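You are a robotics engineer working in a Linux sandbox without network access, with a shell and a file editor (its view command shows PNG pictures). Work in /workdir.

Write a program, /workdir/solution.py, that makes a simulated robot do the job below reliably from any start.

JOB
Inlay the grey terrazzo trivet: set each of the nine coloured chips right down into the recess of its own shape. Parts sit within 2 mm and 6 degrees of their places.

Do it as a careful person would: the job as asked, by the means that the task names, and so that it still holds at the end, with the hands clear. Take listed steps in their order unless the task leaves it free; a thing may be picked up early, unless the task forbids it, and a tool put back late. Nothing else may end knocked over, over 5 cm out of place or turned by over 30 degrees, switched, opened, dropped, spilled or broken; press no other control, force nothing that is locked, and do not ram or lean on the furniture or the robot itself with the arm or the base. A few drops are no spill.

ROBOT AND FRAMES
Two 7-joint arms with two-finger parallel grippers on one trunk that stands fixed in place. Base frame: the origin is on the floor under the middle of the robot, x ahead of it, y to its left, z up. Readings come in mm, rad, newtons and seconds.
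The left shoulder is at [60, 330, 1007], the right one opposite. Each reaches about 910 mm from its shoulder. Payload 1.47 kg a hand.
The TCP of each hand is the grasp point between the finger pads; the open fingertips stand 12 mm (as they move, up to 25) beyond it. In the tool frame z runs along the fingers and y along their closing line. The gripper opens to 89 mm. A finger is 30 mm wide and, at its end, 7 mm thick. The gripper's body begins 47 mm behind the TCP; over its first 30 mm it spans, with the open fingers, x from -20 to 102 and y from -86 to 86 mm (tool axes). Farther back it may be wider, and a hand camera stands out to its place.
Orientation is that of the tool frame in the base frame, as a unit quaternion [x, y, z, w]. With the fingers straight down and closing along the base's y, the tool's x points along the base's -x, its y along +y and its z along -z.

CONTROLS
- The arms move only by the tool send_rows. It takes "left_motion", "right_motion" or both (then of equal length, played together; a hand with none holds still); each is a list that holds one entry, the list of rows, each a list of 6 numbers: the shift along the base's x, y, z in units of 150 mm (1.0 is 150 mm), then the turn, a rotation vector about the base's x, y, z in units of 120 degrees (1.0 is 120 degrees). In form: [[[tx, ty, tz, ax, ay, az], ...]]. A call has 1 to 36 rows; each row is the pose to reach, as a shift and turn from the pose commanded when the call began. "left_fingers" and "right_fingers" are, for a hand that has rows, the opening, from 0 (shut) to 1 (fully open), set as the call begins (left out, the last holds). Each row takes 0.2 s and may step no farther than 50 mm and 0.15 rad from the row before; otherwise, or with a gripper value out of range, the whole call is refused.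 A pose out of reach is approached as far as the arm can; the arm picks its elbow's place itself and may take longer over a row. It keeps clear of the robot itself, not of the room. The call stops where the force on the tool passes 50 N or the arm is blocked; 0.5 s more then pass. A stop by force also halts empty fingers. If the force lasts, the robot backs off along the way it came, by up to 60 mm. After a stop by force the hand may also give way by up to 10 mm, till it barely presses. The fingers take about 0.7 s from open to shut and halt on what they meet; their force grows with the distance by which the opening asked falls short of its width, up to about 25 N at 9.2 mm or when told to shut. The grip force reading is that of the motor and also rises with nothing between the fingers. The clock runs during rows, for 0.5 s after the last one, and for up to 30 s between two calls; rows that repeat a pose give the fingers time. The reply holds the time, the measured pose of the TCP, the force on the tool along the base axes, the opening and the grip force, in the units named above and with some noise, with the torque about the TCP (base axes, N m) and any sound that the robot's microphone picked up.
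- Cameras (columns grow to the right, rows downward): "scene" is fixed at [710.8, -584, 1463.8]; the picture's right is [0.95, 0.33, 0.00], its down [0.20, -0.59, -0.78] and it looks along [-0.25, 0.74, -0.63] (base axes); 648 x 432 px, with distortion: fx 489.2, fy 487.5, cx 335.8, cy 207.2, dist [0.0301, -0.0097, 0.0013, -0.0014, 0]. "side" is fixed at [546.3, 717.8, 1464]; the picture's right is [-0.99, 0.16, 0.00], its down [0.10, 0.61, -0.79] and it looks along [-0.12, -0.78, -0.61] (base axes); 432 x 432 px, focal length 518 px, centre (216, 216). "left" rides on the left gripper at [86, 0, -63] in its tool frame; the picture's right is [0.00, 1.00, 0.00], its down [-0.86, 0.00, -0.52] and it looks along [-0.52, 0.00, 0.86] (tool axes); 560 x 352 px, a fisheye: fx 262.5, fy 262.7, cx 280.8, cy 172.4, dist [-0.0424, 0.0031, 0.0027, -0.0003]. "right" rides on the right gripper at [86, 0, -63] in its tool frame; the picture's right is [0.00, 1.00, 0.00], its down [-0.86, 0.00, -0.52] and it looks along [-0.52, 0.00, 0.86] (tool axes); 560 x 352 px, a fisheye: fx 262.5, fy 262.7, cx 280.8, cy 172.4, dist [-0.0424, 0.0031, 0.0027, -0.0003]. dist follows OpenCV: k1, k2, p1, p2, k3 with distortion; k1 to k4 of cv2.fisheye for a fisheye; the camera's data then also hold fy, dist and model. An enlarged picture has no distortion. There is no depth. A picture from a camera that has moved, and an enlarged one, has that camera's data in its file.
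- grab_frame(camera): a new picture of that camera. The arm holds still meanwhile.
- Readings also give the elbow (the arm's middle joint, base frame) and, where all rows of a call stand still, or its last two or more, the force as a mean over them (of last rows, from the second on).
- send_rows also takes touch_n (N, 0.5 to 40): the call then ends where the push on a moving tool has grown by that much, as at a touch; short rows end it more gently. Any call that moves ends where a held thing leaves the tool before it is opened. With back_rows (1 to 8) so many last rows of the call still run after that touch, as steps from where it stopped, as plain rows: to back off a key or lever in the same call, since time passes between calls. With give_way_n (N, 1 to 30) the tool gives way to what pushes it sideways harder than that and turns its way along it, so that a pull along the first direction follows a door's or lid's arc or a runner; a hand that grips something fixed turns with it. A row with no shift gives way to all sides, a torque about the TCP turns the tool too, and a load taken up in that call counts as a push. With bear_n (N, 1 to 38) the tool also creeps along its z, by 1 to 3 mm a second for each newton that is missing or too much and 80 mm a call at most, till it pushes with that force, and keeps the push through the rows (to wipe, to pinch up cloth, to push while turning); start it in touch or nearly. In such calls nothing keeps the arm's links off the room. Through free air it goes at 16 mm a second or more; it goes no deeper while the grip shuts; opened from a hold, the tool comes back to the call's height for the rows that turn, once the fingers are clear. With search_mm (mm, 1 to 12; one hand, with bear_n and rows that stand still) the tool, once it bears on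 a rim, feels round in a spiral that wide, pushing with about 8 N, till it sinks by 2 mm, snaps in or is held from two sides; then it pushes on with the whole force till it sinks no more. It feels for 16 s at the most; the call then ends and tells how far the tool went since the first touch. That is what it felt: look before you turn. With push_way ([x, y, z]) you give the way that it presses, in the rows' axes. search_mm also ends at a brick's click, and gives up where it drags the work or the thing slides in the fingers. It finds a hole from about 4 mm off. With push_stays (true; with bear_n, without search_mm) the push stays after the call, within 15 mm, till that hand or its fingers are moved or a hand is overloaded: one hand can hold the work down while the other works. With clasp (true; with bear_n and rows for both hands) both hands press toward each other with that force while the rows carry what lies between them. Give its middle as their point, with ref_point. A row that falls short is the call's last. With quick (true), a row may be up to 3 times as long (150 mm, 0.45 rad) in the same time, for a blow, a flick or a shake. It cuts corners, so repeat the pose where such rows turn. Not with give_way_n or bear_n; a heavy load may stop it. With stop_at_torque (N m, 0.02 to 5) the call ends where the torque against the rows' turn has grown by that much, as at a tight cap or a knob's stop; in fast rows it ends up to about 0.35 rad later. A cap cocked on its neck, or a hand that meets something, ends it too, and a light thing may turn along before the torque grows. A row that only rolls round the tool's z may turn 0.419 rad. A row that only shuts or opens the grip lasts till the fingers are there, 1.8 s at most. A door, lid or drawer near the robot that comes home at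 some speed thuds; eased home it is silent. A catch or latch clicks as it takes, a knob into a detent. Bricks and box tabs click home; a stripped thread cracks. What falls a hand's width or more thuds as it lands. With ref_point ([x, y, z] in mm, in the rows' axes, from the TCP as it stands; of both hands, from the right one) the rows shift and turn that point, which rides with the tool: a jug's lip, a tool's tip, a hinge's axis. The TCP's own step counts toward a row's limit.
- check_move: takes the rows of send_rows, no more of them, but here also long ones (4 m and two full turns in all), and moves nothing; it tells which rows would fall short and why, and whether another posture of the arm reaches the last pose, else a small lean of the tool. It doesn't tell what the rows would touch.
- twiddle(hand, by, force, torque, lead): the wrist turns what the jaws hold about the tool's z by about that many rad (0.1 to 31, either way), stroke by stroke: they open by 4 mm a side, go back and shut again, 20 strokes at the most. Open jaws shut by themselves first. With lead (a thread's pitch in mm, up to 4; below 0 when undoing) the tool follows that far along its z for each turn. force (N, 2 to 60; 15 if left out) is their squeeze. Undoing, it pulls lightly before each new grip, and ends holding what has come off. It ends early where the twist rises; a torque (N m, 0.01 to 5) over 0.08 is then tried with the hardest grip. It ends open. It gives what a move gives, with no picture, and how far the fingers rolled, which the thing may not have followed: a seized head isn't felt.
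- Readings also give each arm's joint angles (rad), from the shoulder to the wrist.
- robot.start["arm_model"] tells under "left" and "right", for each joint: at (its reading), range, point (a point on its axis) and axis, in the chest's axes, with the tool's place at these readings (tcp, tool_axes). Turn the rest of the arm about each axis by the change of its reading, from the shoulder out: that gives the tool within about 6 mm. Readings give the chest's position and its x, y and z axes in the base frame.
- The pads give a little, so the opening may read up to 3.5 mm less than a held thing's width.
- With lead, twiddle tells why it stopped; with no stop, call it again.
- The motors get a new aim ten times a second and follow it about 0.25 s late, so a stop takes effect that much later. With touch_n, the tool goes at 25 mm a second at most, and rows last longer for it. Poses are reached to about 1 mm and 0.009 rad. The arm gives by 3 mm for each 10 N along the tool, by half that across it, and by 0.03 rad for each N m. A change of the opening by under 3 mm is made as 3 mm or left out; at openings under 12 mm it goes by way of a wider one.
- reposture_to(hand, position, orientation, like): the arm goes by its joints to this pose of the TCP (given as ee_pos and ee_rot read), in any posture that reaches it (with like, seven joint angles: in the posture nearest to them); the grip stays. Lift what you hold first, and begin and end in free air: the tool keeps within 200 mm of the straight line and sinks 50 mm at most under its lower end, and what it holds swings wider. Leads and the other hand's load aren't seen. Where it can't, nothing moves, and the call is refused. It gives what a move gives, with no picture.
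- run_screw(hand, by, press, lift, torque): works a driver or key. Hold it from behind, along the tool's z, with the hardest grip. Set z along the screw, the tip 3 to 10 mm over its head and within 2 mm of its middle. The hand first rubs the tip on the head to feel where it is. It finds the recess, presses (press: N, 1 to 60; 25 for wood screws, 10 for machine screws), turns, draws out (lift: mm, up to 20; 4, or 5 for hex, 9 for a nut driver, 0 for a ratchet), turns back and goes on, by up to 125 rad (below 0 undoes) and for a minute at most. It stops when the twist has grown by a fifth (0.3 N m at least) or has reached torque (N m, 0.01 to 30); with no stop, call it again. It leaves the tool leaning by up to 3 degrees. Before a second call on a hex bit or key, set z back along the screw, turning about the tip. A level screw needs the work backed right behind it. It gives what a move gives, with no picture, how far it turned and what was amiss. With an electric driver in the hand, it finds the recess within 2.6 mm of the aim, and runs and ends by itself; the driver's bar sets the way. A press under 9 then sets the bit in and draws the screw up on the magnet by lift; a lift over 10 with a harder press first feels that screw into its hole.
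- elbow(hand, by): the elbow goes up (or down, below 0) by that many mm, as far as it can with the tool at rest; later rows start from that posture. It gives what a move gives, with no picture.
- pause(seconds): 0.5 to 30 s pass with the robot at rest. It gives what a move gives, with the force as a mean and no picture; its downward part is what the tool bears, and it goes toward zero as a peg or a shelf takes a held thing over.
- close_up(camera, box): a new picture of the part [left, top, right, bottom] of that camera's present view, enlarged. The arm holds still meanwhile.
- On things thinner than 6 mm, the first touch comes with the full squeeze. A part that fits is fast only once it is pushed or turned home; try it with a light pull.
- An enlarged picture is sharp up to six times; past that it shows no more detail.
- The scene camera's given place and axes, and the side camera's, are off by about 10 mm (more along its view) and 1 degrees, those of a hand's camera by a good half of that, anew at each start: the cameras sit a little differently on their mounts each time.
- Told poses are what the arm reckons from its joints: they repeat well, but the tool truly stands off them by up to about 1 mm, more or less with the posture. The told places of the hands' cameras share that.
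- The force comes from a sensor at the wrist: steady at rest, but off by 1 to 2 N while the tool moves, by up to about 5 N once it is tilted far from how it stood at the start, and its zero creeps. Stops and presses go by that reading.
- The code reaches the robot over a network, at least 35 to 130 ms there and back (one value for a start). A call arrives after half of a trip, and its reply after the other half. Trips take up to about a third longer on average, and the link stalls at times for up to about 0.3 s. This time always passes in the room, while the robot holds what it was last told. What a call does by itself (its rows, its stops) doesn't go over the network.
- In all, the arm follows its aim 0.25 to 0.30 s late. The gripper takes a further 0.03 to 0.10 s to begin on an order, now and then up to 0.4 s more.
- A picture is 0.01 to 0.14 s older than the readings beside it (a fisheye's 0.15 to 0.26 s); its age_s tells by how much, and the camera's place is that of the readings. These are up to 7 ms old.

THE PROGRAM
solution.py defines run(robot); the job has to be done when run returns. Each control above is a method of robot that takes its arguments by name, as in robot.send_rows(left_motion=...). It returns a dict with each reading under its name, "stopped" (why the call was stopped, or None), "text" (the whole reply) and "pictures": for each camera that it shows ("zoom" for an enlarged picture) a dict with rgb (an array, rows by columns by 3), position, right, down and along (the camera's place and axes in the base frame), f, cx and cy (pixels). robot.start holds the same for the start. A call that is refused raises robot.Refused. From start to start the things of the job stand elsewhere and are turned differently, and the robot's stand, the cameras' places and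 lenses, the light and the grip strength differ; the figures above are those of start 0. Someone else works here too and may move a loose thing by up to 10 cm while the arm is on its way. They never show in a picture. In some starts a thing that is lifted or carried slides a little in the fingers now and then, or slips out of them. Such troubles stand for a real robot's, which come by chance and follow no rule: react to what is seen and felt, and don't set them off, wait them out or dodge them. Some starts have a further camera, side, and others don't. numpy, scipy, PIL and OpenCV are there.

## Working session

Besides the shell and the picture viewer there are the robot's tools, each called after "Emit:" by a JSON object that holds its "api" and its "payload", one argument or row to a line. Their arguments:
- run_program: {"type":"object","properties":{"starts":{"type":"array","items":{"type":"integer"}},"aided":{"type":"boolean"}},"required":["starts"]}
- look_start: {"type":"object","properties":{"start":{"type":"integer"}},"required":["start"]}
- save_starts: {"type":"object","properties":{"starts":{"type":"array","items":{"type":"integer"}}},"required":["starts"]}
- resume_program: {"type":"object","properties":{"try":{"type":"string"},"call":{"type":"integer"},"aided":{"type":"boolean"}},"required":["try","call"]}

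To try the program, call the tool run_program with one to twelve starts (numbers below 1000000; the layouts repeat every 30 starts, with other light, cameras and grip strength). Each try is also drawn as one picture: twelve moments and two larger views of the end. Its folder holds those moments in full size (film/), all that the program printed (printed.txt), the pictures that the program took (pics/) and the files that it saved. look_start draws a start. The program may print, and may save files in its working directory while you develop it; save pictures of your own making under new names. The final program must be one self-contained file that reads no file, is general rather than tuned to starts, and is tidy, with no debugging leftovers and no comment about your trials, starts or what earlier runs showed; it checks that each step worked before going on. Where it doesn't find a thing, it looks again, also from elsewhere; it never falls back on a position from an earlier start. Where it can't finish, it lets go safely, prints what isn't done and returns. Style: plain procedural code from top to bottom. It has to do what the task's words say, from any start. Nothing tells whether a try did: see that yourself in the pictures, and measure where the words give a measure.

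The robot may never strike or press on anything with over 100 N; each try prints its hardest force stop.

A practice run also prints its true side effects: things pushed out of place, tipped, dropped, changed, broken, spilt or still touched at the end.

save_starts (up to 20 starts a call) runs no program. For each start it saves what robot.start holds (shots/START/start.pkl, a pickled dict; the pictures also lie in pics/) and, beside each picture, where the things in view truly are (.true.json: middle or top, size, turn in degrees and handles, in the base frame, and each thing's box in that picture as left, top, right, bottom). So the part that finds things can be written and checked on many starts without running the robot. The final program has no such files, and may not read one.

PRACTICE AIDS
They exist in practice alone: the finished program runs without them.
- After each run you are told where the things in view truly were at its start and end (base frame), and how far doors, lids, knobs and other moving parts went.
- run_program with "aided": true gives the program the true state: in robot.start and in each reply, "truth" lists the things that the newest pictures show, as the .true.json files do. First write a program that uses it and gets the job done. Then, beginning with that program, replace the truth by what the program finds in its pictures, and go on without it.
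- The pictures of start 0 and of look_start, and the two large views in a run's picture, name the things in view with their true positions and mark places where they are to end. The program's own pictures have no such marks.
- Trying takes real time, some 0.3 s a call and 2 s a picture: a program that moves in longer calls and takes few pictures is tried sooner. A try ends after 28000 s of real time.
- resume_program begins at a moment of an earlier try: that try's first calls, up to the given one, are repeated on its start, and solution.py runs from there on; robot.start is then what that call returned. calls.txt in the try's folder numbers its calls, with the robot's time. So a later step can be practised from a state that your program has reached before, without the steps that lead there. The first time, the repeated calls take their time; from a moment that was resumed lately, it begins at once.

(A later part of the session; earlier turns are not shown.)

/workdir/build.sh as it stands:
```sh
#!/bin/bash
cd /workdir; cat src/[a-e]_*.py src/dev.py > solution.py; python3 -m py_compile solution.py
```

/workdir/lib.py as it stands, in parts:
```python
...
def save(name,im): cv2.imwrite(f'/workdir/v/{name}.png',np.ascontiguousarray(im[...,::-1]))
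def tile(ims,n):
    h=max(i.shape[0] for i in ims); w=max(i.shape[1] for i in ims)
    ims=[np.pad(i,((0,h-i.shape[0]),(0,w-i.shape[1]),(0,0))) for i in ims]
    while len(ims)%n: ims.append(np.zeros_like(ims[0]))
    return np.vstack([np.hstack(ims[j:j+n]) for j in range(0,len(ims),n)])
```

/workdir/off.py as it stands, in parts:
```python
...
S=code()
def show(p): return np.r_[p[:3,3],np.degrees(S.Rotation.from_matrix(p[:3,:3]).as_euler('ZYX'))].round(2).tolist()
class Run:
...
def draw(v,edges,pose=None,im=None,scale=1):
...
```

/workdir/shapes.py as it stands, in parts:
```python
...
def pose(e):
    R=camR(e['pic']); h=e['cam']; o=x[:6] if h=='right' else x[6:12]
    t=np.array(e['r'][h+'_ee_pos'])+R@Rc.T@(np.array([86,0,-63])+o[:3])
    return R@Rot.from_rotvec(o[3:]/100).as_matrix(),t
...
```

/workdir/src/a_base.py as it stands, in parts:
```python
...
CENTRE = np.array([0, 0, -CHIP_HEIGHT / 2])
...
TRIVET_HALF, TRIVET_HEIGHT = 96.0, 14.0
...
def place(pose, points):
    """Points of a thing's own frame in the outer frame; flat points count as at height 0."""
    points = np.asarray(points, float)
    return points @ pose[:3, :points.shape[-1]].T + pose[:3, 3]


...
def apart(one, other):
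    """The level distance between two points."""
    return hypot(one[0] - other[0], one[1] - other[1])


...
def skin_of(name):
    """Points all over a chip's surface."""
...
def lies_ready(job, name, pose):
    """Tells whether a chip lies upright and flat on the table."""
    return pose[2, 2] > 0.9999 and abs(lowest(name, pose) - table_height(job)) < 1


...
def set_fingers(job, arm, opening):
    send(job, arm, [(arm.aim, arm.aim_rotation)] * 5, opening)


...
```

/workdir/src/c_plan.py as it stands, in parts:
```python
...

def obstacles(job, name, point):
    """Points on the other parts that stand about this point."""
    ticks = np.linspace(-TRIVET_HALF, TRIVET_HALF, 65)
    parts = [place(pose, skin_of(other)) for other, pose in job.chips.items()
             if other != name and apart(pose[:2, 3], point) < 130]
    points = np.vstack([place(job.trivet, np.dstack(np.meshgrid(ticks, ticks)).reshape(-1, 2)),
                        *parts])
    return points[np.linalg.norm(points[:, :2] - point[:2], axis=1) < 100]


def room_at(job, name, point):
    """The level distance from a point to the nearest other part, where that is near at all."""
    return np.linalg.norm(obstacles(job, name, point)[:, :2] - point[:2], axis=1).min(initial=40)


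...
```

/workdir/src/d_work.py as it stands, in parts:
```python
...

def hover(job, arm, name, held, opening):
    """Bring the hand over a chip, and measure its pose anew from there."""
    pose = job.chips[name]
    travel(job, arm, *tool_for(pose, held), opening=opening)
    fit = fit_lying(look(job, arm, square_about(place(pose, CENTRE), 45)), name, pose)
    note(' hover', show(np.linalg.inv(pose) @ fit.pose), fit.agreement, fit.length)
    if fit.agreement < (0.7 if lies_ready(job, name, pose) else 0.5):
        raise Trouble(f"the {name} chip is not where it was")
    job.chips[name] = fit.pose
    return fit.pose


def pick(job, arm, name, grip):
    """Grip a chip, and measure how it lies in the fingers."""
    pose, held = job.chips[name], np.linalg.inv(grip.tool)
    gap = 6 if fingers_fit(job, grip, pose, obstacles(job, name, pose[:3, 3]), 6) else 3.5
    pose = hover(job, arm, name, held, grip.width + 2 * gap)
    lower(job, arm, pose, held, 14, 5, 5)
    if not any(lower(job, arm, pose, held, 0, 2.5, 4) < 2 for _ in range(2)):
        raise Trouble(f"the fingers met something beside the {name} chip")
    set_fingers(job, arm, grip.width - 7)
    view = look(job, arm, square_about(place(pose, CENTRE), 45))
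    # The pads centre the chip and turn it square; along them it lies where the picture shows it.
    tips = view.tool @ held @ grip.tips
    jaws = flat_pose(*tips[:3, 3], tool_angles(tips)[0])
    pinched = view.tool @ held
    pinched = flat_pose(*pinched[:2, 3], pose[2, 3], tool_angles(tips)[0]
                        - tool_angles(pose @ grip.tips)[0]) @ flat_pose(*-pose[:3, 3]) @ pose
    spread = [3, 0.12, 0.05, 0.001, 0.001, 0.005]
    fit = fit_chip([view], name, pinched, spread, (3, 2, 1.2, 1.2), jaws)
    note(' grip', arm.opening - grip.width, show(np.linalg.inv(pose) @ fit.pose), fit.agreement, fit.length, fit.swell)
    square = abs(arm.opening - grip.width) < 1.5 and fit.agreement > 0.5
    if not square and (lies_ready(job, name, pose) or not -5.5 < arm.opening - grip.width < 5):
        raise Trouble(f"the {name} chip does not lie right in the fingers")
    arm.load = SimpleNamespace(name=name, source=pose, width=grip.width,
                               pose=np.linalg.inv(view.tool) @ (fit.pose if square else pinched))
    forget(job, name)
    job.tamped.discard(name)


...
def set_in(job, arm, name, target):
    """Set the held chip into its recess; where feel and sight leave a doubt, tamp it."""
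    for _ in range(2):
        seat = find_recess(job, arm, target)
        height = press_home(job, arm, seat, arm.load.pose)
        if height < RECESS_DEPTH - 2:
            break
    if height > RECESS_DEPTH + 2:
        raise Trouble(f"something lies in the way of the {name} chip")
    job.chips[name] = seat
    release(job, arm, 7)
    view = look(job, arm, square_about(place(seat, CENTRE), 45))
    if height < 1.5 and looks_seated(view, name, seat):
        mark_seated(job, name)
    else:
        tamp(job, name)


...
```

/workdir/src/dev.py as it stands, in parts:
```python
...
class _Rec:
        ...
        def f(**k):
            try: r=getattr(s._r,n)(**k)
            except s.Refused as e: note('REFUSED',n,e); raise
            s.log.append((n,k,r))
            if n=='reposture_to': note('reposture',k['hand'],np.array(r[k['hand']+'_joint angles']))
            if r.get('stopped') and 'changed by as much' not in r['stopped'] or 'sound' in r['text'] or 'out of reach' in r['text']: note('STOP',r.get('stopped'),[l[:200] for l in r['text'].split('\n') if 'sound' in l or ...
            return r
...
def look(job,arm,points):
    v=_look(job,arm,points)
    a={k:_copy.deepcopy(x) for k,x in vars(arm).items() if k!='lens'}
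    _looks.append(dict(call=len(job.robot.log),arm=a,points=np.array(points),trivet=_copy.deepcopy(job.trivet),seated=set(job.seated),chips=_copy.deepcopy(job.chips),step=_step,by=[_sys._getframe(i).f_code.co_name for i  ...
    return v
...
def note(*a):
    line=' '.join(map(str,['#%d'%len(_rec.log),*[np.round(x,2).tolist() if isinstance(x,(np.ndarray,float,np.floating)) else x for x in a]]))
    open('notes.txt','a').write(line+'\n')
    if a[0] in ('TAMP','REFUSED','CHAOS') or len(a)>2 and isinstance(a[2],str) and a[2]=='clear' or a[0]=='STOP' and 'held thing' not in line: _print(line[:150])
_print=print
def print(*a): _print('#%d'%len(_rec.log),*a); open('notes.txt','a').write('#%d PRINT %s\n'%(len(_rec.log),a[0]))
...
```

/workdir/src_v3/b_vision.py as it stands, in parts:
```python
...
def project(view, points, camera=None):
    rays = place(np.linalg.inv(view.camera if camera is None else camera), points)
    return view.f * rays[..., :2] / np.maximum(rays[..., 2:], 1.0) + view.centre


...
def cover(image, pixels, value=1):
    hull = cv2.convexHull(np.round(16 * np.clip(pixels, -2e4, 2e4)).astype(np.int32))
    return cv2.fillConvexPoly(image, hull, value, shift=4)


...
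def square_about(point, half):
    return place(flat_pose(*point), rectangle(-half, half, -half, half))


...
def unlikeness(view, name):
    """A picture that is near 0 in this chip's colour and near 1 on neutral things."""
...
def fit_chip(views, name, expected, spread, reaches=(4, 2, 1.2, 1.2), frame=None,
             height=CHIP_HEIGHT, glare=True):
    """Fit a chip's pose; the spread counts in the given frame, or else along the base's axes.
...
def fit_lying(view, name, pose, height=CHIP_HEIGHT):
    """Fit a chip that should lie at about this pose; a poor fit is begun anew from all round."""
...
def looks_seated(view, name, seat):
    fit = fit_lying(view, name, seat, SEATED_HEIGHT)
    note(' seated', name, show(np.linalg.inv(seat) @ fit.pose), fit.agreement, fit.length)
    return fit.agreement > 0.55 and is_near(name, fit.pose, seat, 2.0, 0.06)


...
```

View /workdir/v/a.png

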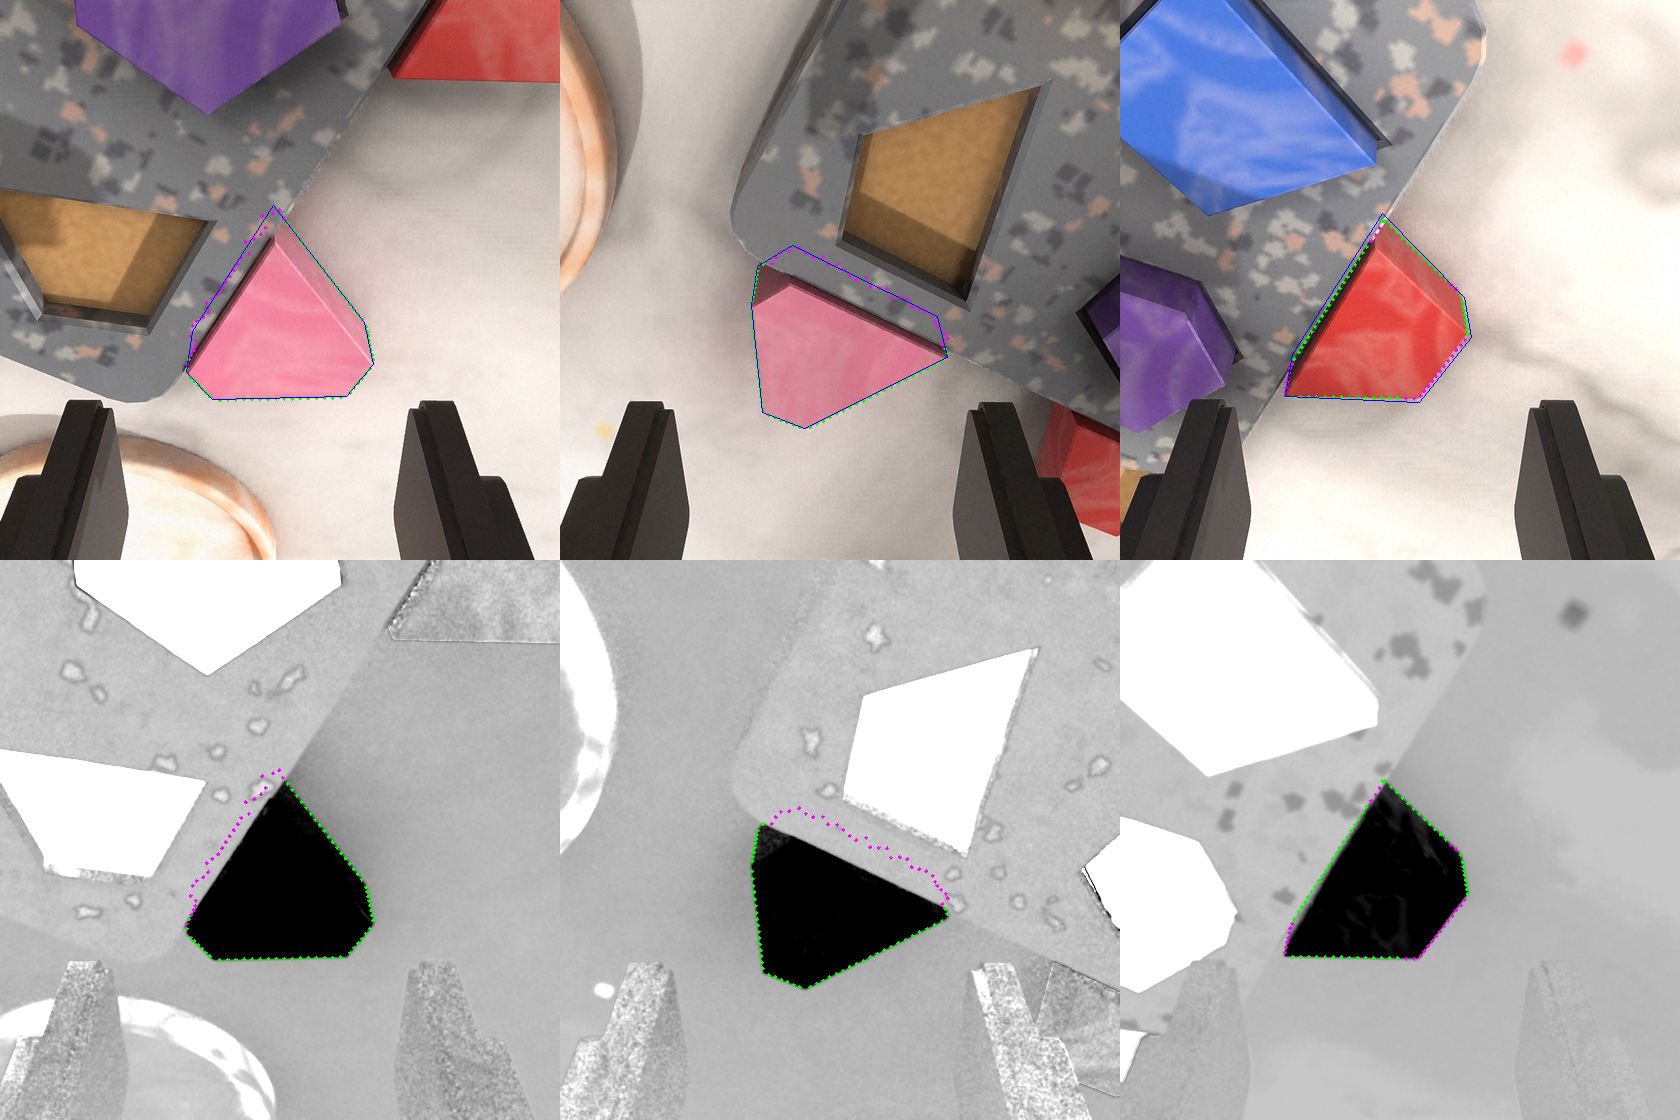

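```bash
cd /workdir && python3 - <<'EOF'
p='src/c_plan.py'; s=open(p).read()
old=s[s.index('def obstacles(job, name, point):'):s.index('def room_at(')]
s=s.replace(old,'''def neighbours(job, name, point, radius):
    """For the trivet and each other chip, the points on it within this radius of the point."""
    ticks = np.linspace(-TRIVET_HALF, TRIVET_HALF, 65)
    parts = [place(job.trivet, np.dstack(np.meshgrid(ticks, ticks)).reshape(-1, 2))]
    parts += [place(pose, skin_of(other)) for other, pose in job.chips.items()
              if other != name and apart(pose[:2, 3], point) < radius + 30]
    return [part[np.linalg.norm(part[:, :2] - point[:2], axis=1) < radius] for part in parts]


def obstacles(job, name, point):
    return np.vstack(neighbours(job, name, point, 100))


''')
open(p,'w').write(s)
p='src/d_work.py'; s=open(p).read()
s=s.replace('''def hover(job, arm, name, held, opening):''','''def look_at_chip(job, arm, name):
    """A picture of a chip; on the table, the parts that stand before it may hide some of it."""
    centre = place(job.chips[name], CENTRE)
    view = look(job, arm, square_about(centre, 45))
    if lies_ready(job, name, job.chips[name]):
        for part in neighbours(job, name, centre, 55):
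            before = part[(part - centre)[:, :2] @ (view.camera[:3, 3] - centre)[:2] > 0]
            if len(before):
                cover(view.hidden, project(view, before))
    return view


def hover(job, arm, name, held, opening):''')
s=s.replace("fit = fit_lying(look(job, arm, square_about(place(pose, CENTRE), 45)), name, pose)","fit = fit_lying(look_at_chip(job, arm, name), name, pose)")
s=s.replace('''    set_fingers(job, arm, grip.width - 7)
    view = look(job, arm, square_about(place(pose, CENTRE), 45))
''','''    set_fingers(job, arm, grip.width - 7)
    view = look_at_chip(job, arm, name)
''')
s=s.replace('''    view = look(job, arm, square_about(place(seat, CENTRE), 45))
    if height < 1.5 and looks_seated(view, name, seat):''','''    if height < 1.5 and looks_seated(look_at_chip(job, arm, name), name, seat):''')
open(p,'w').write(s)
EOF
./build.sh; cat > t14.py <<'EOF'
from off import *
import sys
res=[]
for d in sorted(sum((glob.glob(g) for g in sys.argv[1:]),[])):
    R=Run(d); prev=None
    for L in R.looks:
        first=L['by'][0]=='hover' or L['by'][0]=='pick' and not(prev and prev['by'][0] in('pick','hover') and prev['step'] is L['step'])
        prev=L
        if not first and L['by'][0]!='pick': continue
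        name=L['step'].name; pose=L['chips'][name]; v=R.view(L); w=S.look_at_chip(v.job,v.arm,name)
        if (v.hidden==w.hidden).all(): continue
        if first: a,b=S.fit_lying(v,name,pose),S.fit_lying(w,name,pose)
        else: a,b=[S.fit_chip([x],name,pose,[3,3,.05,.001,.001,.02],(3,2,1.2,1.2)) for x in (v,w)]
        res.append([a.agreement,b.agreement])
        o=lambda f:np.array(show(np.linalg.inv(pose)@f.pose))[[0,1,3]]
        if abs(a.agreement-b.agreement)>0.07 or 0.2<b.agreement<0.75: print(d[5:],L['call'],'hover' if first else 'grip',name,round(a.agreement,2),a.length,o(a),'->',round(b.agreement,2),b.length,o(b),flush=True)
print(len(res),np.mean(res,0))
EOF
python3 t14.py 'runs/019_*' 'runs/018_*'
```

```text
018_start102 288 hover green 0.74 122.0 [0.17 0.34 0.53] -> 0.74 120.0 [0.17 0.33 0.53]
018_start109 86 grip pink 0.73 60.0 [-0.23 -0.35 -0.72] -> 1.0 56.0 [-0.24 -0.33 -0.75]
018_start109 239 grip black 0.63 54.0 [-0.27  1.49 -0.86] -> 0.63 54.0 [-0.27  1.49 -0.86]
019_start0 135 grip pink 0.74 64.0 [-0.09  0.59 -0.2 ] -> 0.74 64.0 [-0.09  0.59 -0.2 ]
019_start0 317 hover red 0.8 132.0 [-0.65 -0.4   0.04] -> 1.0 128.0 [-0.65 -0.4   0.03]
019_start0 333 hover pink 0.75 126.0 [-0.41 -1.2   0.14] -> 0.89 110.0 [-0.28 -0.32  0.24]
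019_start7 321 hover pink 0.67 112.0 [ 0.95 -0.23  0.44] -> 0.97 112.0 [ 0.92 -0.24  0.48]
019_start7 356 hover pink 0.63 106.0 [ 0.89 -0.03  0.18] -> 1.0 98.0 [ 0.85 -0.04  0.18]
019_start7 396 hover pink 0.64 106.0 [1.05 0.19 0.14] -> 1.0 104.0 [1.02 0.17 0.13]
019_start7 434 hover pink 0.68 114.0 [0.54 0.57 0.03] -> 0.88 112.0 [0.53 0.55 0.02]
019_start7 502 hover red 0.69 114.0 [ 0.71  1.37 -1.67] -> 0.93 110.0 [ 0.41  0.3  -0.06]
019_start7 535 hover red 0.63 104.0 [ 0.17  0.18 -0.03] -> 1.0 98.0 [ 0.16  0.2  -0.02]
019_start7 566 hover red 0.61 102.0 [0.24 0.19 0.  ] -> 1.0 88.0 [ 0.25  0.12 -0.04]
019_start7 597 hover red 0.58 96.0 [ 0.14  0.19 -0.03] -> 1.0 88.0 [0.14 0.13 0.03]
019_start7 628 hover red 0.64 106.0 [ 0.19  0.18 -0.01] -> 0.91 104.0 [ 0.2   0.18 -0.04]
121 [0.91349018 0.94438332]
```

```bash
cd /workdir && sed -i 's/^CHAOS=0/CHAOS=3/; s/^HEM=3/HEM=5/' src/dev.py && sed -i "s/if a\[0\] in ('TAMP','REFUSED','CHAOS')/if a[0] in ('TAMP','REFUSED')/" src/dev.py && ./build.sh
```

```text
(no output)
```

Emit:
{"api": "run_program", "payload": {
  "starts": [7,10,13,15,16,17,18,19],
  "aided": true
}}

```text
start 7: the program ran to its end; ended at 1572 s after 779 calls; force stops 0; side effects: none; picture: runs/020_start7/film.png
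truly, at the start (base frame, mm): grey terrazzo trivet middle [615.0, 65.0, 857.0], turned -90.0 degrees; red chip middle [513.0, -104.0, 858.0], turned 101.0 degrees; yellow chip middle [644.0, 219.0, 858.0], turned -64.0 degrees; teal chip middle [504.0, 298.0, 858.0], turned -104.0 degrees; purple chip middle [591.0, -199.0, 858.0], turned 11.0 degrees; orange chip middle [698.0, -144.0, 858.0], turned -23.0 degrees; green chip middle [528.0, 212.0, 858.0], turned -146.0 degrees; blue chip middle [525.0, -186.0, 858.0], turned -49.0 degrees; pink chip middle [604.0, 288.0, 858.0], turned -66.0 degrees; black chip middle [582.0, -70.0, 858.0], turned 90.0 degrees
truly, at the end (base frame, mm): grey terrazzo trivet middle [615.0, 65.0, 857.0], turned -90.0 degrees; red chip middle [678.0, 131.0, 866.0], turned -70.0 degrees; yellow chip middle [679.0, 68.0, 866.0], turned 25.0 degrees; teal chip middle [677.0, 4.0, 866.0], turned -130.0 degrees; purple chip middle [614.0, 124.0, 866.0], turned -25.0 degrees; orange chip middle [615.0, 63.0, 866.0], turned -105.0 degrees; green chip middle [616.0, 4.0, 866.0], turned -40.0 degrees; blue chip middle [556.0, 125.0, 866.0], turned 70.0 degrees; pink chip middle [557.0, 69.0, 866.0], turned 110.0 degrees; black chip middle [553.0, 4.0, 866.0], turned 10.0 degrees
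truly, parts that move: stirrer power key slides from 0 (shut) to 2 (open) mm: -0 at the start, -0 to -0 on the way, -0 at the end
#48 Looking again: the red chip slipped out of the fingers.
#78 Looking again: the red chip slipped out of the fingers.
#118 Looking again: the orange chip slipped out of the fingers.
#157 Looking again: the orange chip is not where it was.
#224 Looking again: the purple chip slipped out of the fingers.
#268 Looking again: the purple chip slipped out of the fingers.
#334 Looking again: the purple chip slipped out of the fingers.
#378 Looking again: the purple chip slipped out of the fingers.
#439 Looking again: the yellow chip slipped out of the fingers.
#488 Looking again: the green chip slipped out of the fingers.
#561 Looking again: the black chip slipped out of the fingers.
#647 black left clear 28.01 [30.0, -0.0] [654.38, 200.16, 866.22, 108.5, 0.0, 0.0]
#674 Looking again: the black chip slipped out of the fingers.
#722 green left clear 28.01 [30.0, -0.0] [546.43, 193.42, 866.22, 1.51, 0.0, 0.0]
#779 All nine chips are set in.
calls 779 cpu 154 wall 2415 clock 1572.0

start 10: the program ran to its end; ended at 1970 s after 958 calls; force stops 0; side effects: none; picture: runs/020_start10/film.png
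truly, at the start (base frame, mm): grey terrazzo trivet middle [618.0, 66.0, 857.0], turned -90.0 degrees; red chip middle [515.0, -91.0, 858.0], turned 94.0 degrees; yellow chip middle [587.0, 208.0, 858.0], turned 30.0 degrees; teal chip middle [647.0, 221.0, 858.0], turned -81.0 degrees; purple chip middle [680.0, -195.0, 858.0], turned 175.0 degrees; orange chip middle [719.0, -127.0, 858.0], turned -82.0 degrees; green chip middle [506.0, 221.0, 858.0], turned -79.0 degrees; blue chip middle [548.0, -215.0, 858.0], turned -156.0 degrees; pink chip middle [641.0, 295.0, 858.0], turned 84.0 degrees; black chip middle [596.0, -97.0, 858.0], turned -173.0 degrees
truly, at the end (base frame, mm): grey terrazzo trivet middle [618.0, 66.0, 857.0], turned -90.0 degrees; red chip middle [682.0, 132.0, 866.0], turned -71.0 degrees; yellow chip middle [682.0, 69.0, 866.0], turned 25.0 degrees; teal chip middle [680.0, 6.0, 866.0], turned -130.0 degrees; purple chip middle [618.0, 127.0, 866.0], turned -25.0 degrees; orange chip middle [619.0, 65.0, 866.0], turned -105.0 degrees; green chip middle [619.0, 6.0, 866.0], turned -40.0 degrees; blue chip middle [559.0, 128.0, 866.0], turned 70.0 degrees; pink chip middle [560.0, 70.0, 866.0], turned 110.0 degrees; black chip middle [555.0, -44.0, 858.0], turned 166.0 degrees
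truly, parts that move: spray bottle trigger turns from 0 (shut) to 20 (open) degrees: -0 at the start, -0 to -0 on the way, -0 at the end; curing cabinet door turns from 0 (shut) to 110 (open) degrees: 0 at the start, 0 to 0 on the way, 0 at the end
#50 Looking again: the red chip slipped out of the fingers.
#124 Looking again: the red chip slipped out of the fingers.
#179 Looking again: the orange chip slipped out of the fingers.
solution.py:1637: UserWarning: Gimbal lock detected. Setting third angle to zero since it is not possible to uniquely determine all angles.
  return _do_step(job,step)
#261 Looking again: the orange chip slipped out of the fingers.
#344 Looking again: the blue chip slipped out of the fingers.
#456 Looking again: the purple chip slipped out of the fingers.
#507 Looking again: the black chip slipped out of the fingers.
#615 Looking again: the green chip slipped out of the fingers.
#958 Not set in: black.
calls 958 cpu 191 wall 2915 clock 1970.3

start 13: the program ran to its end; ended at 1120 s after 562 calls; force stops 0; side effects: none; picture: runs/020_start13/film.png
truly, at the start (base frame, mm): grey terrazzo trivet middle [593.0, -40.0, 857.0], turned -91.0 degrees; red chip middle [503.0, -215.0, 858.0], turned -151.0 degrees; yellow chip middle [606.0, 111.0, 858.0], turned -168.0 degrees; teal chip middle [603.0, 209.0, 858.0], turned -78.0 degrees; purple chip middle [715.0, -309.0, 858.0], turned 37.0 degrees; orange chip middle [708.0, -188.0, 858.0], turned -59.0 degrees; green chip middle [513.0, 111.0, 858.0], turned 170.0 degrees; blue chip middle [603.0, -287.0, 858.0], turned -38.0 degrees; pink chip middle [686.0, 161.0, 858.0], turned -170.0 degrees; black chip middle [612.0, -198.0, 858.0], turned 143.0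 degrees
truly, at the end (base frame, mm): grey terrazzo trivet middle [593.0, -39.0, 857.0], turned -91.0 degrees; red chip middle [659.0, 25.0, 866.0], turned -72.0 degrees; yellow chip middle [657.0, -39.0, 866.0], turned 24.0 degrees; teal chip middle [653.0, -101.0, 866.0], turned -132.0 degrees; purple chip middle [594.0, 21.0, 866.0], turned -27.0 degrees; orange chip middle [594.0, -41.0, 866.0], turned -106.0 degrees; green chip middle [592.0, -101.0, 866.0], turned -41.0 degrees; blue chip middle [536.0, 23.0, 866.0], turned 68.0 degrees; pink chip middle [535.0, -34.0, 866.0], turned 109.0 degrees; black chip middle [530.0, -98.0, 866.0], turned 8.0 degrees
truly, parts that move: spray bottle trigger turns from 0 (shut) to 20 (open) degrees: -0 at the start, -0 to -0 on the way, -0 at the end
#49 Looking again: the pink chip slipped out of the fingers.
#93 Looking again: the green chip slipped out of the fingers.
#129 Looking again: the yellow chip slipped out of the fingers.
#256 Looking again: the teal chip is not where it was.
#297 Looking again: the orange chip slipped out of the fingers.
#358 TAMP blue -0.05 0.0
#373 Looking again: the black chip slipped out of the fingers.
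#490 orange right clear 28.03 [60.0, -0.0] [547.28, -173.14, 866.27, 51.48, 0.0, 0.0]
#525 black right clear 32.02 [150.0, 8.0] [725.86, -87.91, 866.27, 14.07, 0.0, 0.0]
#562 All nine chips are set in.
calls 562 cpu 85 wall 1639 clock 1120.3

start 15: the program ran to its end; ended at 1036 s after 508 calls; force stops 0; side effects: none; picture: runs/020_start15/film.png
truly, at the start (base frame, mm): grey terrazzo trivet middle [642.0, 11.0, 857.0], turned -87.0 degrees; red chip middle [612.0, -134.0, 858.0], turned 31.0 degrees; yellow chip middle [706.0, 158.0, 858.0], turned -159.0 degrees; teal chip middle [638.0, 259.0, 858.0], turned -18.0 degrees; purple chip middle [744.0, -236.0, 858.0], turned 172.0 degrees; orange chip middle [769.0, -172.0, 858.0], turned -86.0 degrees; green chip middle [605.0, 193.0, 858.0], turned 102.0 degrees; blue chip middle [675.0, -241.0, 858.0], turned 176.0 degrees; pink chip middle [701.0, 284.0, 858.0], turned -87.0 degrees; black chip middle [673.0, -159.0, 858.0], turned 74.0 degrees
truly, at the end (base frame, mm): grey terrazzo trivet middle [642.0, 11.0, 857.0], turned -87.0 degrees; red chip middle [702.0, 80.0, 866.0], turned -66.0 degrees; yellow chip middle [706.0, 17.0, 866.0], turned 28.0 degrees; teal chip middle [706.0, -47.0, 866.0], turned -126.0 degrees; purple chip middle [638.0, 71.0, 866.0], turned -22.0 degrees; orange chip middle [642.0, 9.0, 866.0], turned -102.0 degrees; green chip middle [645.0, -50.0, 866.0], turned -37.0 degrees; blue chip middle [580.0, 69.0, 866.0], turned 73.0 degrees; pink chip middle [582.0, 13.0, 866.0], turned 113.0 degrees; black chip middle [582.0, -52.0, 866.0], turned 13.0 degrees
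truly, parts that move: spray bottle trigger turns from 0 (shut) to 20 (open) degrees: -0 at the start, -0 to -0 on the way, -0 at the end
#51 Looking again: the pink chip slipped out of the fingers.
#84 Looking again: the green chip slipped out of the fingers.
#141 Looking again: the teal chip slipped out of the fingers.
#258 Looking again: the black chip is not where it was.
#372 Looking again: the red chip slipped out of the fingers.
#427 red right clear 28.08 [60.0, -0.0] [617.69, -126.91, 866.01, -47.7, 0.0, 0.0]
#508 All nine chips are set in.
calls 508 cpu 79 wall 1535 clock 1036.2

start 16: the program ran to its end; ended at 1229 s after 601 calls; force stops 0; side effects: none; picture: runs/020_start16/film.png
truly, at the start (base frame, mm): grey terrazzo trivet middle [645.0, 1.0, 857.0], turned -94.0 degrees; red chip middle [566.0, -145.0, 858.0], turned -127.0 degrees; yellow chip middle [731.0, 152.0, 858.0], turned -114.0 degrees; teal chip middle [653.0, 235.0, 858.0], turned 0.0 degrees; purple chip middle [731.0, -247.0, 858.0], turned -27.0 degrees; orange chip middle [763.0, -149.0, 858.0], turned 119.0 degrees; green chip middle [649.0, 187.0, 858.0], turned 159.0 degrees; blue chip middle [612.0, -224.0, 858.0], turned -42.0 degrees; pink chip middle [723.0, 234.0, 858.0], turned -10.0 degrees; black chip middle [667.0, -141.0, 858.0], turned 93.0 degrees
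truly, at the end (base frame, mm): grey terrazzo trivet middle [645.0, 1.0, 857.0], turned -94.0 degrees; red chip middle [713.0, 62.0, 866.0], turned -73.0 degrees; yellow chip middle [708.0, -1.0, 866.0], turned 22.0 degrees; teal chip middle [703.0, -64.0, 866.0], turned -134.0 degrees; purple chip middle [648.0, 61.0, 866.0], turned -28.0 degrees; orange chip middle [645.0, -2.0, 866.0], turned -109.0 degrees; green chip middle [642.0, -61.0, 866.0], turned -44.0 degrees; blue chip middle [590.0, 66.0, 866.0], turned 66.0 degrees; pink chip middle [587.0, 9.0, 866.0], turned 106.0 degrees; black chip middle [579.0, -57.0, 866.0], turned 7.0 degrees
truly, parts that move: spray bottle trigger turns from 0 (shut) to 20 (open) degrees: -0 at the start, -0 to -0 on the way, -0 at the end
#50 Looking again: the pink chip slipped out of the fingers.
#121 Looking again: the red chip slipped out of the fingers.
#211 Looking again: the teal chip slipped out of the fingers.
#310 Looking again: the black chip slipped out of the fingers.
#403 Looking again: the purple chip is not where it was.
#525 black right clear 28.03 [60.0, -0.0] [605.05, -131.63, 864.9, 126.87, 0.0, 0.0]
#601 All nine chips are set in.
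calls 601 cpu 91 wall 1786 clock 1228.9

start 17: the program ran to its end; ended at 3177 s after 1468 calls; force stops 0; side effects: none; picture: runs/020_start17/film.png
truly, at the start (base frame, mm): grey terrazzo trivet middle [690.0, -37.0, 857.0], turned -87.0 degrees; red chip middle [616.0, -200.0, 858.0], turned -121.0 degrees; yellow chip middle [726.0, 110.0, 858.0], turned 80.0 degrees; teal chip middle [625.0, 218.0, 858.0], turned -93.0 degrees; purple chip middle [729.0, -300.0, 858.0], turned 2.0 degrees; orange chip middle [804.0, -179.0, 858.0], turned 142.0 degrees; green chip middle [650.0, 124.0, 858.0], turned 11.0 degrees; blue chip middle [615.0, -261.0, 858.0], turned 0.0 degrees; pink chip middle [731.0, 212.0, 858.0], turned -174.0 degrees; black chip middle [730.0, -214.0, 858.0], turned 81.0 degrees
truly, at the end (base frame, mm): grey terrazzo trivet middle [691.0, -36.0, 857.0], turned -87.0 degrees; red chip middle [751.0, 33.0, 866.0], turned -65.0 degrees; yellow chip middle [755.0, -31.0, 866.0], turned 28.0 degrees; teal chip middle [754.0, -94.0, 866.0], turned -127.0 degrees; purple chip middle [687.0, 24.0, 866.0], turned -22.0 degrees; orange chip middle [691.0, -39.0, 866.0], turned -102.0 degrees; green chip middle [694.0, -98.0, 866.0], turned -37.0 degrees; blue chip middle [629.0, 22.0, 866.0], turned 73.0 degrees; pink chip middle [625.0, -34.0, 866.0], turned 49.0 degrees; black chip middle [724.0, 11.0, 872.0], turned -12.0 degrees
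truly, parts that move: spray bottle trigger turns from 0 (shut) to 20 (open) degrees: -0 at the start, -0 to -0 on the way, -0 at the end
#50 Looking again: the pink chip slipped out of the fingers.
#87 Looking again: the black chip slipped out of the fingers.
#185 Looking again: the blue chip slipped out of the fingers.
#333 Looking again: the pink chip slipped out of the fingers.
#468 Looking again: the green chip slipped out of the fingers.
#584 Looking again: the teal chip slipped out of the fingers.
#678 green right clear 32.05 [120.0, 8.0] [731.18, -170.09, 865.33, -16.75, 0.0, 0.0]
#710 teal right clear 43.58 [180.0, 31.0] [826.42, -92.71, 865.33, 30.01, 0.0, 0.0]
#766 Looking again: something lies in the way of the yellow chip.
#878 Looking again: something lies in the way of the red chip.
#1018 Looking again: something lies in the way of the yellow chip.
#1134 Looking again: something lies in the way of the yellow chip.
#1246 Looking again: something lies in the way of the yellow chip.
#1390 TAMP yellow 0.35 15.0
#1468 Not set in: black.
calls 1468 cpu 389 wall 4211 clock 3177.2

start 18: the program ran to its end; ended at 4024 s after 1851 calls; force stops 0; side effects: none; picture: runs/020_start18/film.png
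truly, at the start (base frame, mm): grey terrazzo trivet middle [610.0, 100.0, 857.0], turned -90.0 degrees; red chip middle [521.0, -55.0, 858.0], turned -62.0 degrees; yellow chip middle [684.0, 264.0, 858.0], turned 22.0 degrees; teal chip middle [519.0, 368.0, 858.0], turned 19.0 degrees; purple chip middle [704.0, -140.0, 858.0], turned 56.0 degrees; orange chip middle [714.0, -55.0, 858.0], turned 135.0 degrees; green chip middle [532.0, 266.0, 858.0], turned -163.0 degrees; blue chip middle [573.0, -117.0, 858.0], turned -17.0 degrees; pink chip middle [611.0, 313.0, 858.0], turned -134.0 degrees; black chip middle [643.0, -54.0, 858.0], turned -19.0 degrees
truly, at the end (base frame, mm): grey terrazzo trivet middle [610.0, 100.0, 857.0], turned -90.0 degrees; red chip middle [674.0, 166.0, 866.0], turned -70.0 degrees; yellow chip middle [674.0, 102.0, 866.0], turned 26.0 degrees; teal chip middle [671.0, 38.0, 866.0], turned -129.0 degrees; purple chip middle [610.0, 159.0, 866.0], turned -25.0 degrees; orange chip middle [610.0, 98.0, 866.0], turned -105.0 degrees; green chip middle [611.0, 38.0, 866.0], turned -39.0 degrees; blue chip middle [551.0, 161.0, 866.0], turned 70.0 degrees; pink chip middle [552.0, 104.0, 866.0], turned 110.0 degrees; black chip middle [549.0, 39.0, 866.0], turned 10.0 degrees
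truly, parts that move: spray bottle trigger turns from 0 (shut) to 20 (open) degrees: -0 at the start, -0 to -0 on the way, -0 at the end
#51 Looking again: the red chip slipped out of the fingers.
#153 Looking again: the black chip slipped out of the fingers.
#252 Looking again: the orange chip slipped out of the fingers.
#358 Looking again: the teal chip slipped out of the fingers.
#505 Looking again: the pink chip slipped out of the fingers.
#692 teal left clear 28.07 [-0.0, -0.0] [581.4, -28.56, 865.26, -179.89, 0.0, 0.0]
#734 Looking again: something lies in the way of the teal chip.
#861 Looking again: something lies in the way of the teal chip.
#984 Looking again: something lies in the way of the teal chip.
#1109 Looking again: something lies in the way of the teal chip.
#1236 Looking again: something lies in the way of the teal chip.
#1358 Looking again: something lies in the way of the teal chip.
#1481 Looking again: something lies in the way of the teal chip.
#1608 Looking again: something lies in the way of the teal chip.
#1758 TAMP teal -0.63 0.0
#1851 All nine chips are set in.
calls 1851 cpu 473 wall 5577 clock 4024.3

start 19: the program ran to its end; ended at 964 s after 515 calls; force stops 0; side effects: none; picture: runs/020_start19/film.png
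truly, at the start (base frame, mm): grey terrazzo trivet middle [641.0, -57.0, 857.0], turned -93.0 degrees; red chip middle [571.0, -204.0, 858.0], turned -138.0 degrees; yellow chip middle [648.0, 145.0, 858.0], turned -100.0 degrees; teal chip middle [572.0, 210.0, 858.0], turned -171.0 degrees; purple chip middle [706.0, -290.0, 858.0], turned 10.0 degrees; orange chip middle [725.0, -213.0, 858.0], turned -86.0 degrees; green chip middle [577.0, 135.0, 858.0], turned 65.0 degrees; blue chip middle [633.0, -302.0, 858.0], turned -12.0 degrees; pink chip middle [649.0, 211.0, 858.0], turned 28.0 degrees; black chip middle [775.0, -189.0, 858.0], turned 77.0 degrees
truly, at the end (base frame, mm): grey terrazzo trivet middle [641.0, -57.0, 857.0], turned -93.0 degrees; red chip middle [708.0, 5.0, 866.0], turned -73.0 degrees; yellow chip middle [705.0, -58.0, 866.0], turned 22.0 degrees; teal chip middle [699.0, -122.0, 866.0], turned -133.0 degrees; purple chip middle [645.0, 3.0, 866.0], turned -28.0 degrees; orange chip middle [641.0, -59.0, 866.0], turned -109.0 degrees; green chip middle [638.0, -118.0, 866.0], turned -43.0 degrees; blue chip middle [586.0, 7.0, 866.0], turned 67.0 degrees; pink chip middle [583.0, -49.0, 866.0], turned 106.0 degrees; black chip middle [576.0, -114.0, 866.0], turned 6.0 degrees
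truly, parts that move: spray bottle trigger turns from 0 (shut) to 20 (open) degrees: -0 at the start, -0 to -0 on the way, -0 at the end
#52 Looking again: the pink chip slipped out of the fingers.
#101 Looking again: the green chip slipped out of the fingers.
#153 Looking again: the blue chip slipped out of the fingers.
#184 Looking again: the blue chip slipped out of the fingers.
solution.py:1637: UserWarning: Gimbal lock detected. Setting third angle to zero since it is not possible to uniquely determine all angles.
  return _do_step(job,step)
#302 Looking again: the orange chip slipped out of the fingers.
#359 Looking again: the teal chip slipped out of the fingers.
#423 orange right clear 28.02 [60.0, -0.0] [690.75, -196.34, 865.55, 48.75, 0.0, 0.0]
#460 teal right clear 35.51 [-180.0, 15.0] [771.89, -124.53, 865.55, 46.28, 0.0, 0.0]
#515 All nine chips are set in.
calls 515 cpu 74 wall 1539 clock 963.7
```

```bash
cd /workdir; grep -h "pink" runs/020_start17/notes.txt | grep -v cork | cut -c1-170 | head -24; echo; grep -h "black" runs/020_start17/notes.txt | grep -v cork | cut -c1-170 | head -14; echo; grep -h "black" runs/020_start10/notes.txt | grep -v cork | cut -c1-170 | head -24; echo;  awk -F'[# ]' '$2>=715 && $2<=736' runs/020_start18/notes.txt | cut -c1-150; grep -h "black" runs/020_start18/notes.txt | grep -v cork | cut -c1-170 | awk 'NR<8 || NR%25==0' 
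```

```text
#38 search pink [730.43, 210.77, 866.34, -173.88, 0.01, 0.0] 1.0
#40 pink left in 2.1 [-173.88, -0.0] [630.87, -35.86, 874.34, 113.11, 0.0, 0.0]
#46 CHAOS pink [687.48, 169.21, 850.34] 34.18 11.48
#50 PRINT Looking again: the pink chip slipped out of the fingers.
#73 STUDY pink [748.03, 151.75, 866.34] [749.14, 157.69, 850.18, 23.64, -1.69, -178.2] 1 2.47 -0.17 0.83 394.0
#108 STUDY pink [748.03, 151.75, 866.34] [748.93, 157.3, 849.88, 23.36, -0.98, -179.44] 1 1.13 -0.46 0.84 398.0
#215 STUDY pink [748.03, 151.75, 866.34] [747.6, 155.36, 852.39, 23.21, 6.32, 176.42] 1 7.26 1.99 0.66 328.0
#303 pink left down 92.73 [88.13, 31.0] [622.96, -257.96, 850.34, 53.41, 0.0, 180.0]
#326 STUDY pink [622.96, -257.96, 865.33] [622.98, -256.28, 849.81, 53.2, 0.1, -178.64] 1 1.37 0.48 0.85 400.0
#326 pink right down 33.56 [-152.08, -16.0] [709.13, -236.71, 861.24, 76.18, -62.58, 114.48]
#333 PRINT Looking again: the pink chip slipped out of the fingers.
#357 STUDY pink [604.03, -264.25, 865.33] [611.59, -268.93, 866.46, 95.4, 3.16, -1.88] 0 3.68 1.14 0.66 324.0
#423 pink right in 2.1 [-84.54, -0.0] [630.87, -35.86, 873.33, 113.11, 0.0, 0.0]
#440  seated pink [-0.6, -0.55, 0.0, 0.36, 0.0, 0.0] 0.72 116.0

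#22 search black [729.75, -214.02, 865.33, 80.88, -0.0, 0.0] 0.81
#60 search black [758.91, 126.34, 866.33, 23.61, -0.0, -0.0] 0.45
#62 search black [730.72, -214.55, 866.34, 80.98, 0.0, -0.0] 1.0
#76 black right in 0.0 [-99.02, -0.0] [631.01, -101.05, 873.33, 13.11, 0.0, 0.0]
#82 CHAOS black [693.34, -51.33, 863.33] 45.33 8.87
#87 PRINT Looking again: the black chip slipped out of the fingers.
#115 STUDY black [722.03, 7.75, 866.34] [732.81, 5.55, 877.04, 84.01, 39.91, -8.6] 0 40.68 0.19 0.27 126.0
#122 STUDY black [654.03, 100.75, 866.34] [649.79, 103.21, 856.25, -168.44, -0.16, 128.5] 5 38.5 -4.08 0.33 158.0
#129 STUDY black [880.03, -69.25, 866.34] [895.2, -80.11, 862.97, -0.79, -22.16, 123.9] 5 39.76 -5.83 0.47 78.0
#136 STUDY black [752.03, 132.75, 866.34] [753.32, 128.99, 874.21, -156.85, 0.13, 33.52] 0 33.52 3.56 0.33 160.0
#149 STUDY black [716.03, 60.75, 865.33] [729.27, 67.67, 864.97, -104.09, -40.75, -171.76] 1 41.43 2.33 0.3 146.0
#158 STUDY black [650.03, 98.75, 866.34] [653.0, 92.12, 859.06, -168.68, -0.34, -151.48] 1 28.52 2.62 0.31 152.0
#167 STUDY black [612.03, -225.25, 865.33] [616.09, -233.85, 860.64, -3.82, 0.95, 144.06] 1 35.95 3.86 0.33 156.0
#174 STUDY black [798.03, -209.25, 865.33] [817.76, -213.34, 858.64, 51.81, 0.12, 42.78] 0 42.78 -11.0 0.29 140.0

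#22 search black [596.66, -96.66, 865.35, -173.61, 0.01, -0.0] 1.0
#60 search black [594.85, -96.52, 865.44, -173.83, -0.01, -0.01] 0.93
#131 search black [596.66, -96.46, 865.35, -173.62, 0.0, 0.0] 1.0
#188 search black [596.6, -96.74, 865.35, -173.59, -0.0, 0.0] 1.0
#270 search black [596.81, -96.92, 865.35, -173.67, 0.01, -0.0] 1.0
#352 search black [596.82, -96.8, 865.35, -173.66, 0.0, 0.0] 1.0
#466 search black [596.67, -97.11, 865.35, -173.65, 0.01, -0.0] 1.0
#495 black left in 0.0 [-173.65, -0.0] [555.06, 6.07, 873.44, 9.81, 0.0, 0.0]
#501 CHAOS black [554.49, -44.23, 865.44, 162.62, 0.0, 0.0]
#507 PRINT Looking again: the black chip slipped out of the fingers.
#550 STUDY black [563.66, -37.64, 865.35] [556.68, -37.63, 869.67, 166.5, 1.2, 36.97] 0 36.98 -0.1 0.49 238.0
#559 STUDY black [559.66, 21.36, 865.35] [547.38, 35.49, 852.07, 11.06, -1.88, -157.28] 1 22.8 -2.63 0.27 132.0
#567 STUDY black [775.66, 241.36, 865.44] [785.69, 247.88, 874.83, -22.65, -85.4, -60.43] 4 13.29 2.75 0.16 76.0
#580 STUDY black [563.66, -37.64, 865.35] [556.55, -37.67, 869.65, 166.62, 1.7, 36.42] 0 36.46 -0.13 0.45 222.0
#587 STUDY black [633.66, -129.64, 865.35] [631.54, -146.29, 853.6, -70.67, -5.28, 87.65] 5 5.78 -9.08 0.26 116.0
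#594 STUDY black [723.66, -263.64, 865.35] [738.76, -271.62, 848.71, 179.28, -0.79, -118.92] 3 28.93 -12.04 0.27 130.0
#602 STUDY black [517.66, 194.36, 865.44] [521.53, 184.14, 855.43, -120.2, -5.13, -90.26] 3 5.13 -6.98 0.16 78.0
#665 STUDY black [563.66, -37.64, 865.35] [556.84, -37.53, 869.13, 166.75, 0.96, 38.11] 0 38.12 -0.64 0.42 206.0
#672 STUDY black [561.66, -54.64, 865.35] [556.43, -49.25, 867.71, -0.1, -0.05, 35.95] 0 35.95 -2.01 0.34 166.0
#681 STUDY black [775.66, 241.36, 865.44] [786.11, 247.97, 875.27, -26.21, -85.92, -56.62] 4 13.87 3.05 0.15 74.0
#695 STUDY black [563.66, -37.64, 865.35] [557.1, -37.49, 869.17, 166.56, 0.66, 38.14] 0 38.14 -0.58 0.4 194.0
#702 STUDY black [575.66, -57.64, 865.35] [556.14, -39.98, 854.59, 179.98, 0.32, 143.36] 1 36.64 -2.3 0.37 180.0
#711 STUDY black [633.66, -131.64, 865.35] [641.01, -131.53, 864.31, -147.36, 80.51, 91.96] 2 21.58 -7.89 0.25 122.0
#718 STUDY black [725.66, -263.64, 865.35] [741.74, -256.89, 856.59, -0.43, 0.29, -68.14] 3 21.86 -10.73 0.26 128.0

#715  grip -0.1 [0.31, 0.57, -0.0, 1.15, -0.01, 0.0] 0.77 46.0 -0.24
#719  held -0.1 [-0.0, 0.05, -0.19, 0.04, -0.01, 0.01] 1.0 60.0 -0.21
#719  recess 28 [-2.05, 0.77, -0.03, 0.2, -0.02, -0.02] 0.96 128.0 0.09
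#721   lower 13 [-0.09, -0.48, 22.32, 0.19, 0.07, 0.05] -0.9
#722   lower 8 [-0.12, -0.76, 22.32, 0.19, 0.07, 0.05] -0.5
#723   lower -2.5 [-0.03, -1.2, 22.42, 0.19, 0.07, 0.05] -0.1
#724   lower -2.5 [0.0, -0.92, 22.32, 0.19, 0.07, 0.05] 0.1
#725   lower -2.5 [-0.62, -0.91, 22.12, -0.33, 0.07, -0.47] 0.0
#728  held -0.1 [-0.0, 0.05, -0.18, 0.04, -0.01, 0.01] 1.0 60.0 -0.2
#728  recess 28 [-1.86, 0.69, -0.01, 0.19, -0.01, -0.01] 0.96 130.0 0.1
#730   lower 13 [0.33, 0.39, 22.2, 0.19, -0.04, 0.24] -1.1
#731   lower 8 [0.36, 0.03, 22.2, 0.19, -0.04, 0.24] -0.8
#732   lower -2.5 [0.34, -0.75, 22.2, 0.19, -0.04, 0.24] -0.6
#733   lower -2.5 [0.39, -0.71, 22.0, 0.2, 0.11, -0.32] -0.4
#734   lower -2.5 [-0.06, -0.15, 22.3, -0.32, 0.12, 0.19] -0.1
#734 PRINT Looking again: something lies in the way of the teal chip.
#22 search black [643.03, -55.18, 865.62, -19.2, -0.0, -0.01] 0.97
#63 search black [646.39, -54.65, 865.26, -18.01, 0.01, -0.01] 1.0
#143 black right in 0.0 [161.99, -0.0] [549.44, 39.39, 873.62, 11.31, 0.0, 0.0]
#149 CHAOS black [649.62, 7.0, 863.62] 36.25 15.1
#153 PRINT Looking again: the black chip slipped out of the fingers.
#181 STUDY black [542.44, -83.69, 865.62] [538.96, -89.61, 856.83, 58.2, 0.5, 30.37] 0 30.37 -12.99 0.29 142.0
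#190 STUDY black [800.44, 54.31, 865.62] [806.6, 47.8, 866.62, -76.9, 80.32, -165.78] 2 13.46 -5.57 0.31 126.0
#424 STUDY black [649.1, 7.1, 865.62] [656.42, -0.66, 880.59, 109.26, 77.8, -95.59] 2 1.18 8.85 0.25 118.0
#934 STUDY black [582.44, -54.69, 865.62] [578.02, -51.8, 872.63, 0.82, 0.26, -31.31] 0 31.31 2.7 0.3 144.0
#1319 STUDY black [582.44, -54.69, 865.62] [560.82, -54.88, 873.05, 136.02, 82.04, -48.37] 2 8.08 0.42 0.3 142.0
#1699 STUDY black [546.44, 127.31, 865.26] [546.01, 130.68, 851.36, 161.45, -0.04, 148.62] 1 31.38 -4.47 0.37 168.0
```

```bash
cd /workdir && cat > t12.py <<'EOF'
from off import *
ims=[]
def add(R,c,name):
    Ls=[l for l in R.looks if l['call']<=c][-3:]
    for L in Ls:
        v=R.view(L); ims.append(cv2.resize(v.rgb,(280,280)))
    for L in Ls:
        v=R.view(L); ims.append(cv2.resize(draw(v,[],im=S.unlikeness(v,name)),(280,280)))
R=Run(20,17); add(R,115,'black'); add(R,357,'pink'); del R
R=Run(20,10); add(R,550,'black'); del R
R=Run(20,18); add(R,424,'black')
save('a',tile(ims,6))
EOF
python3 t12.py
```

```text
(no output)
```

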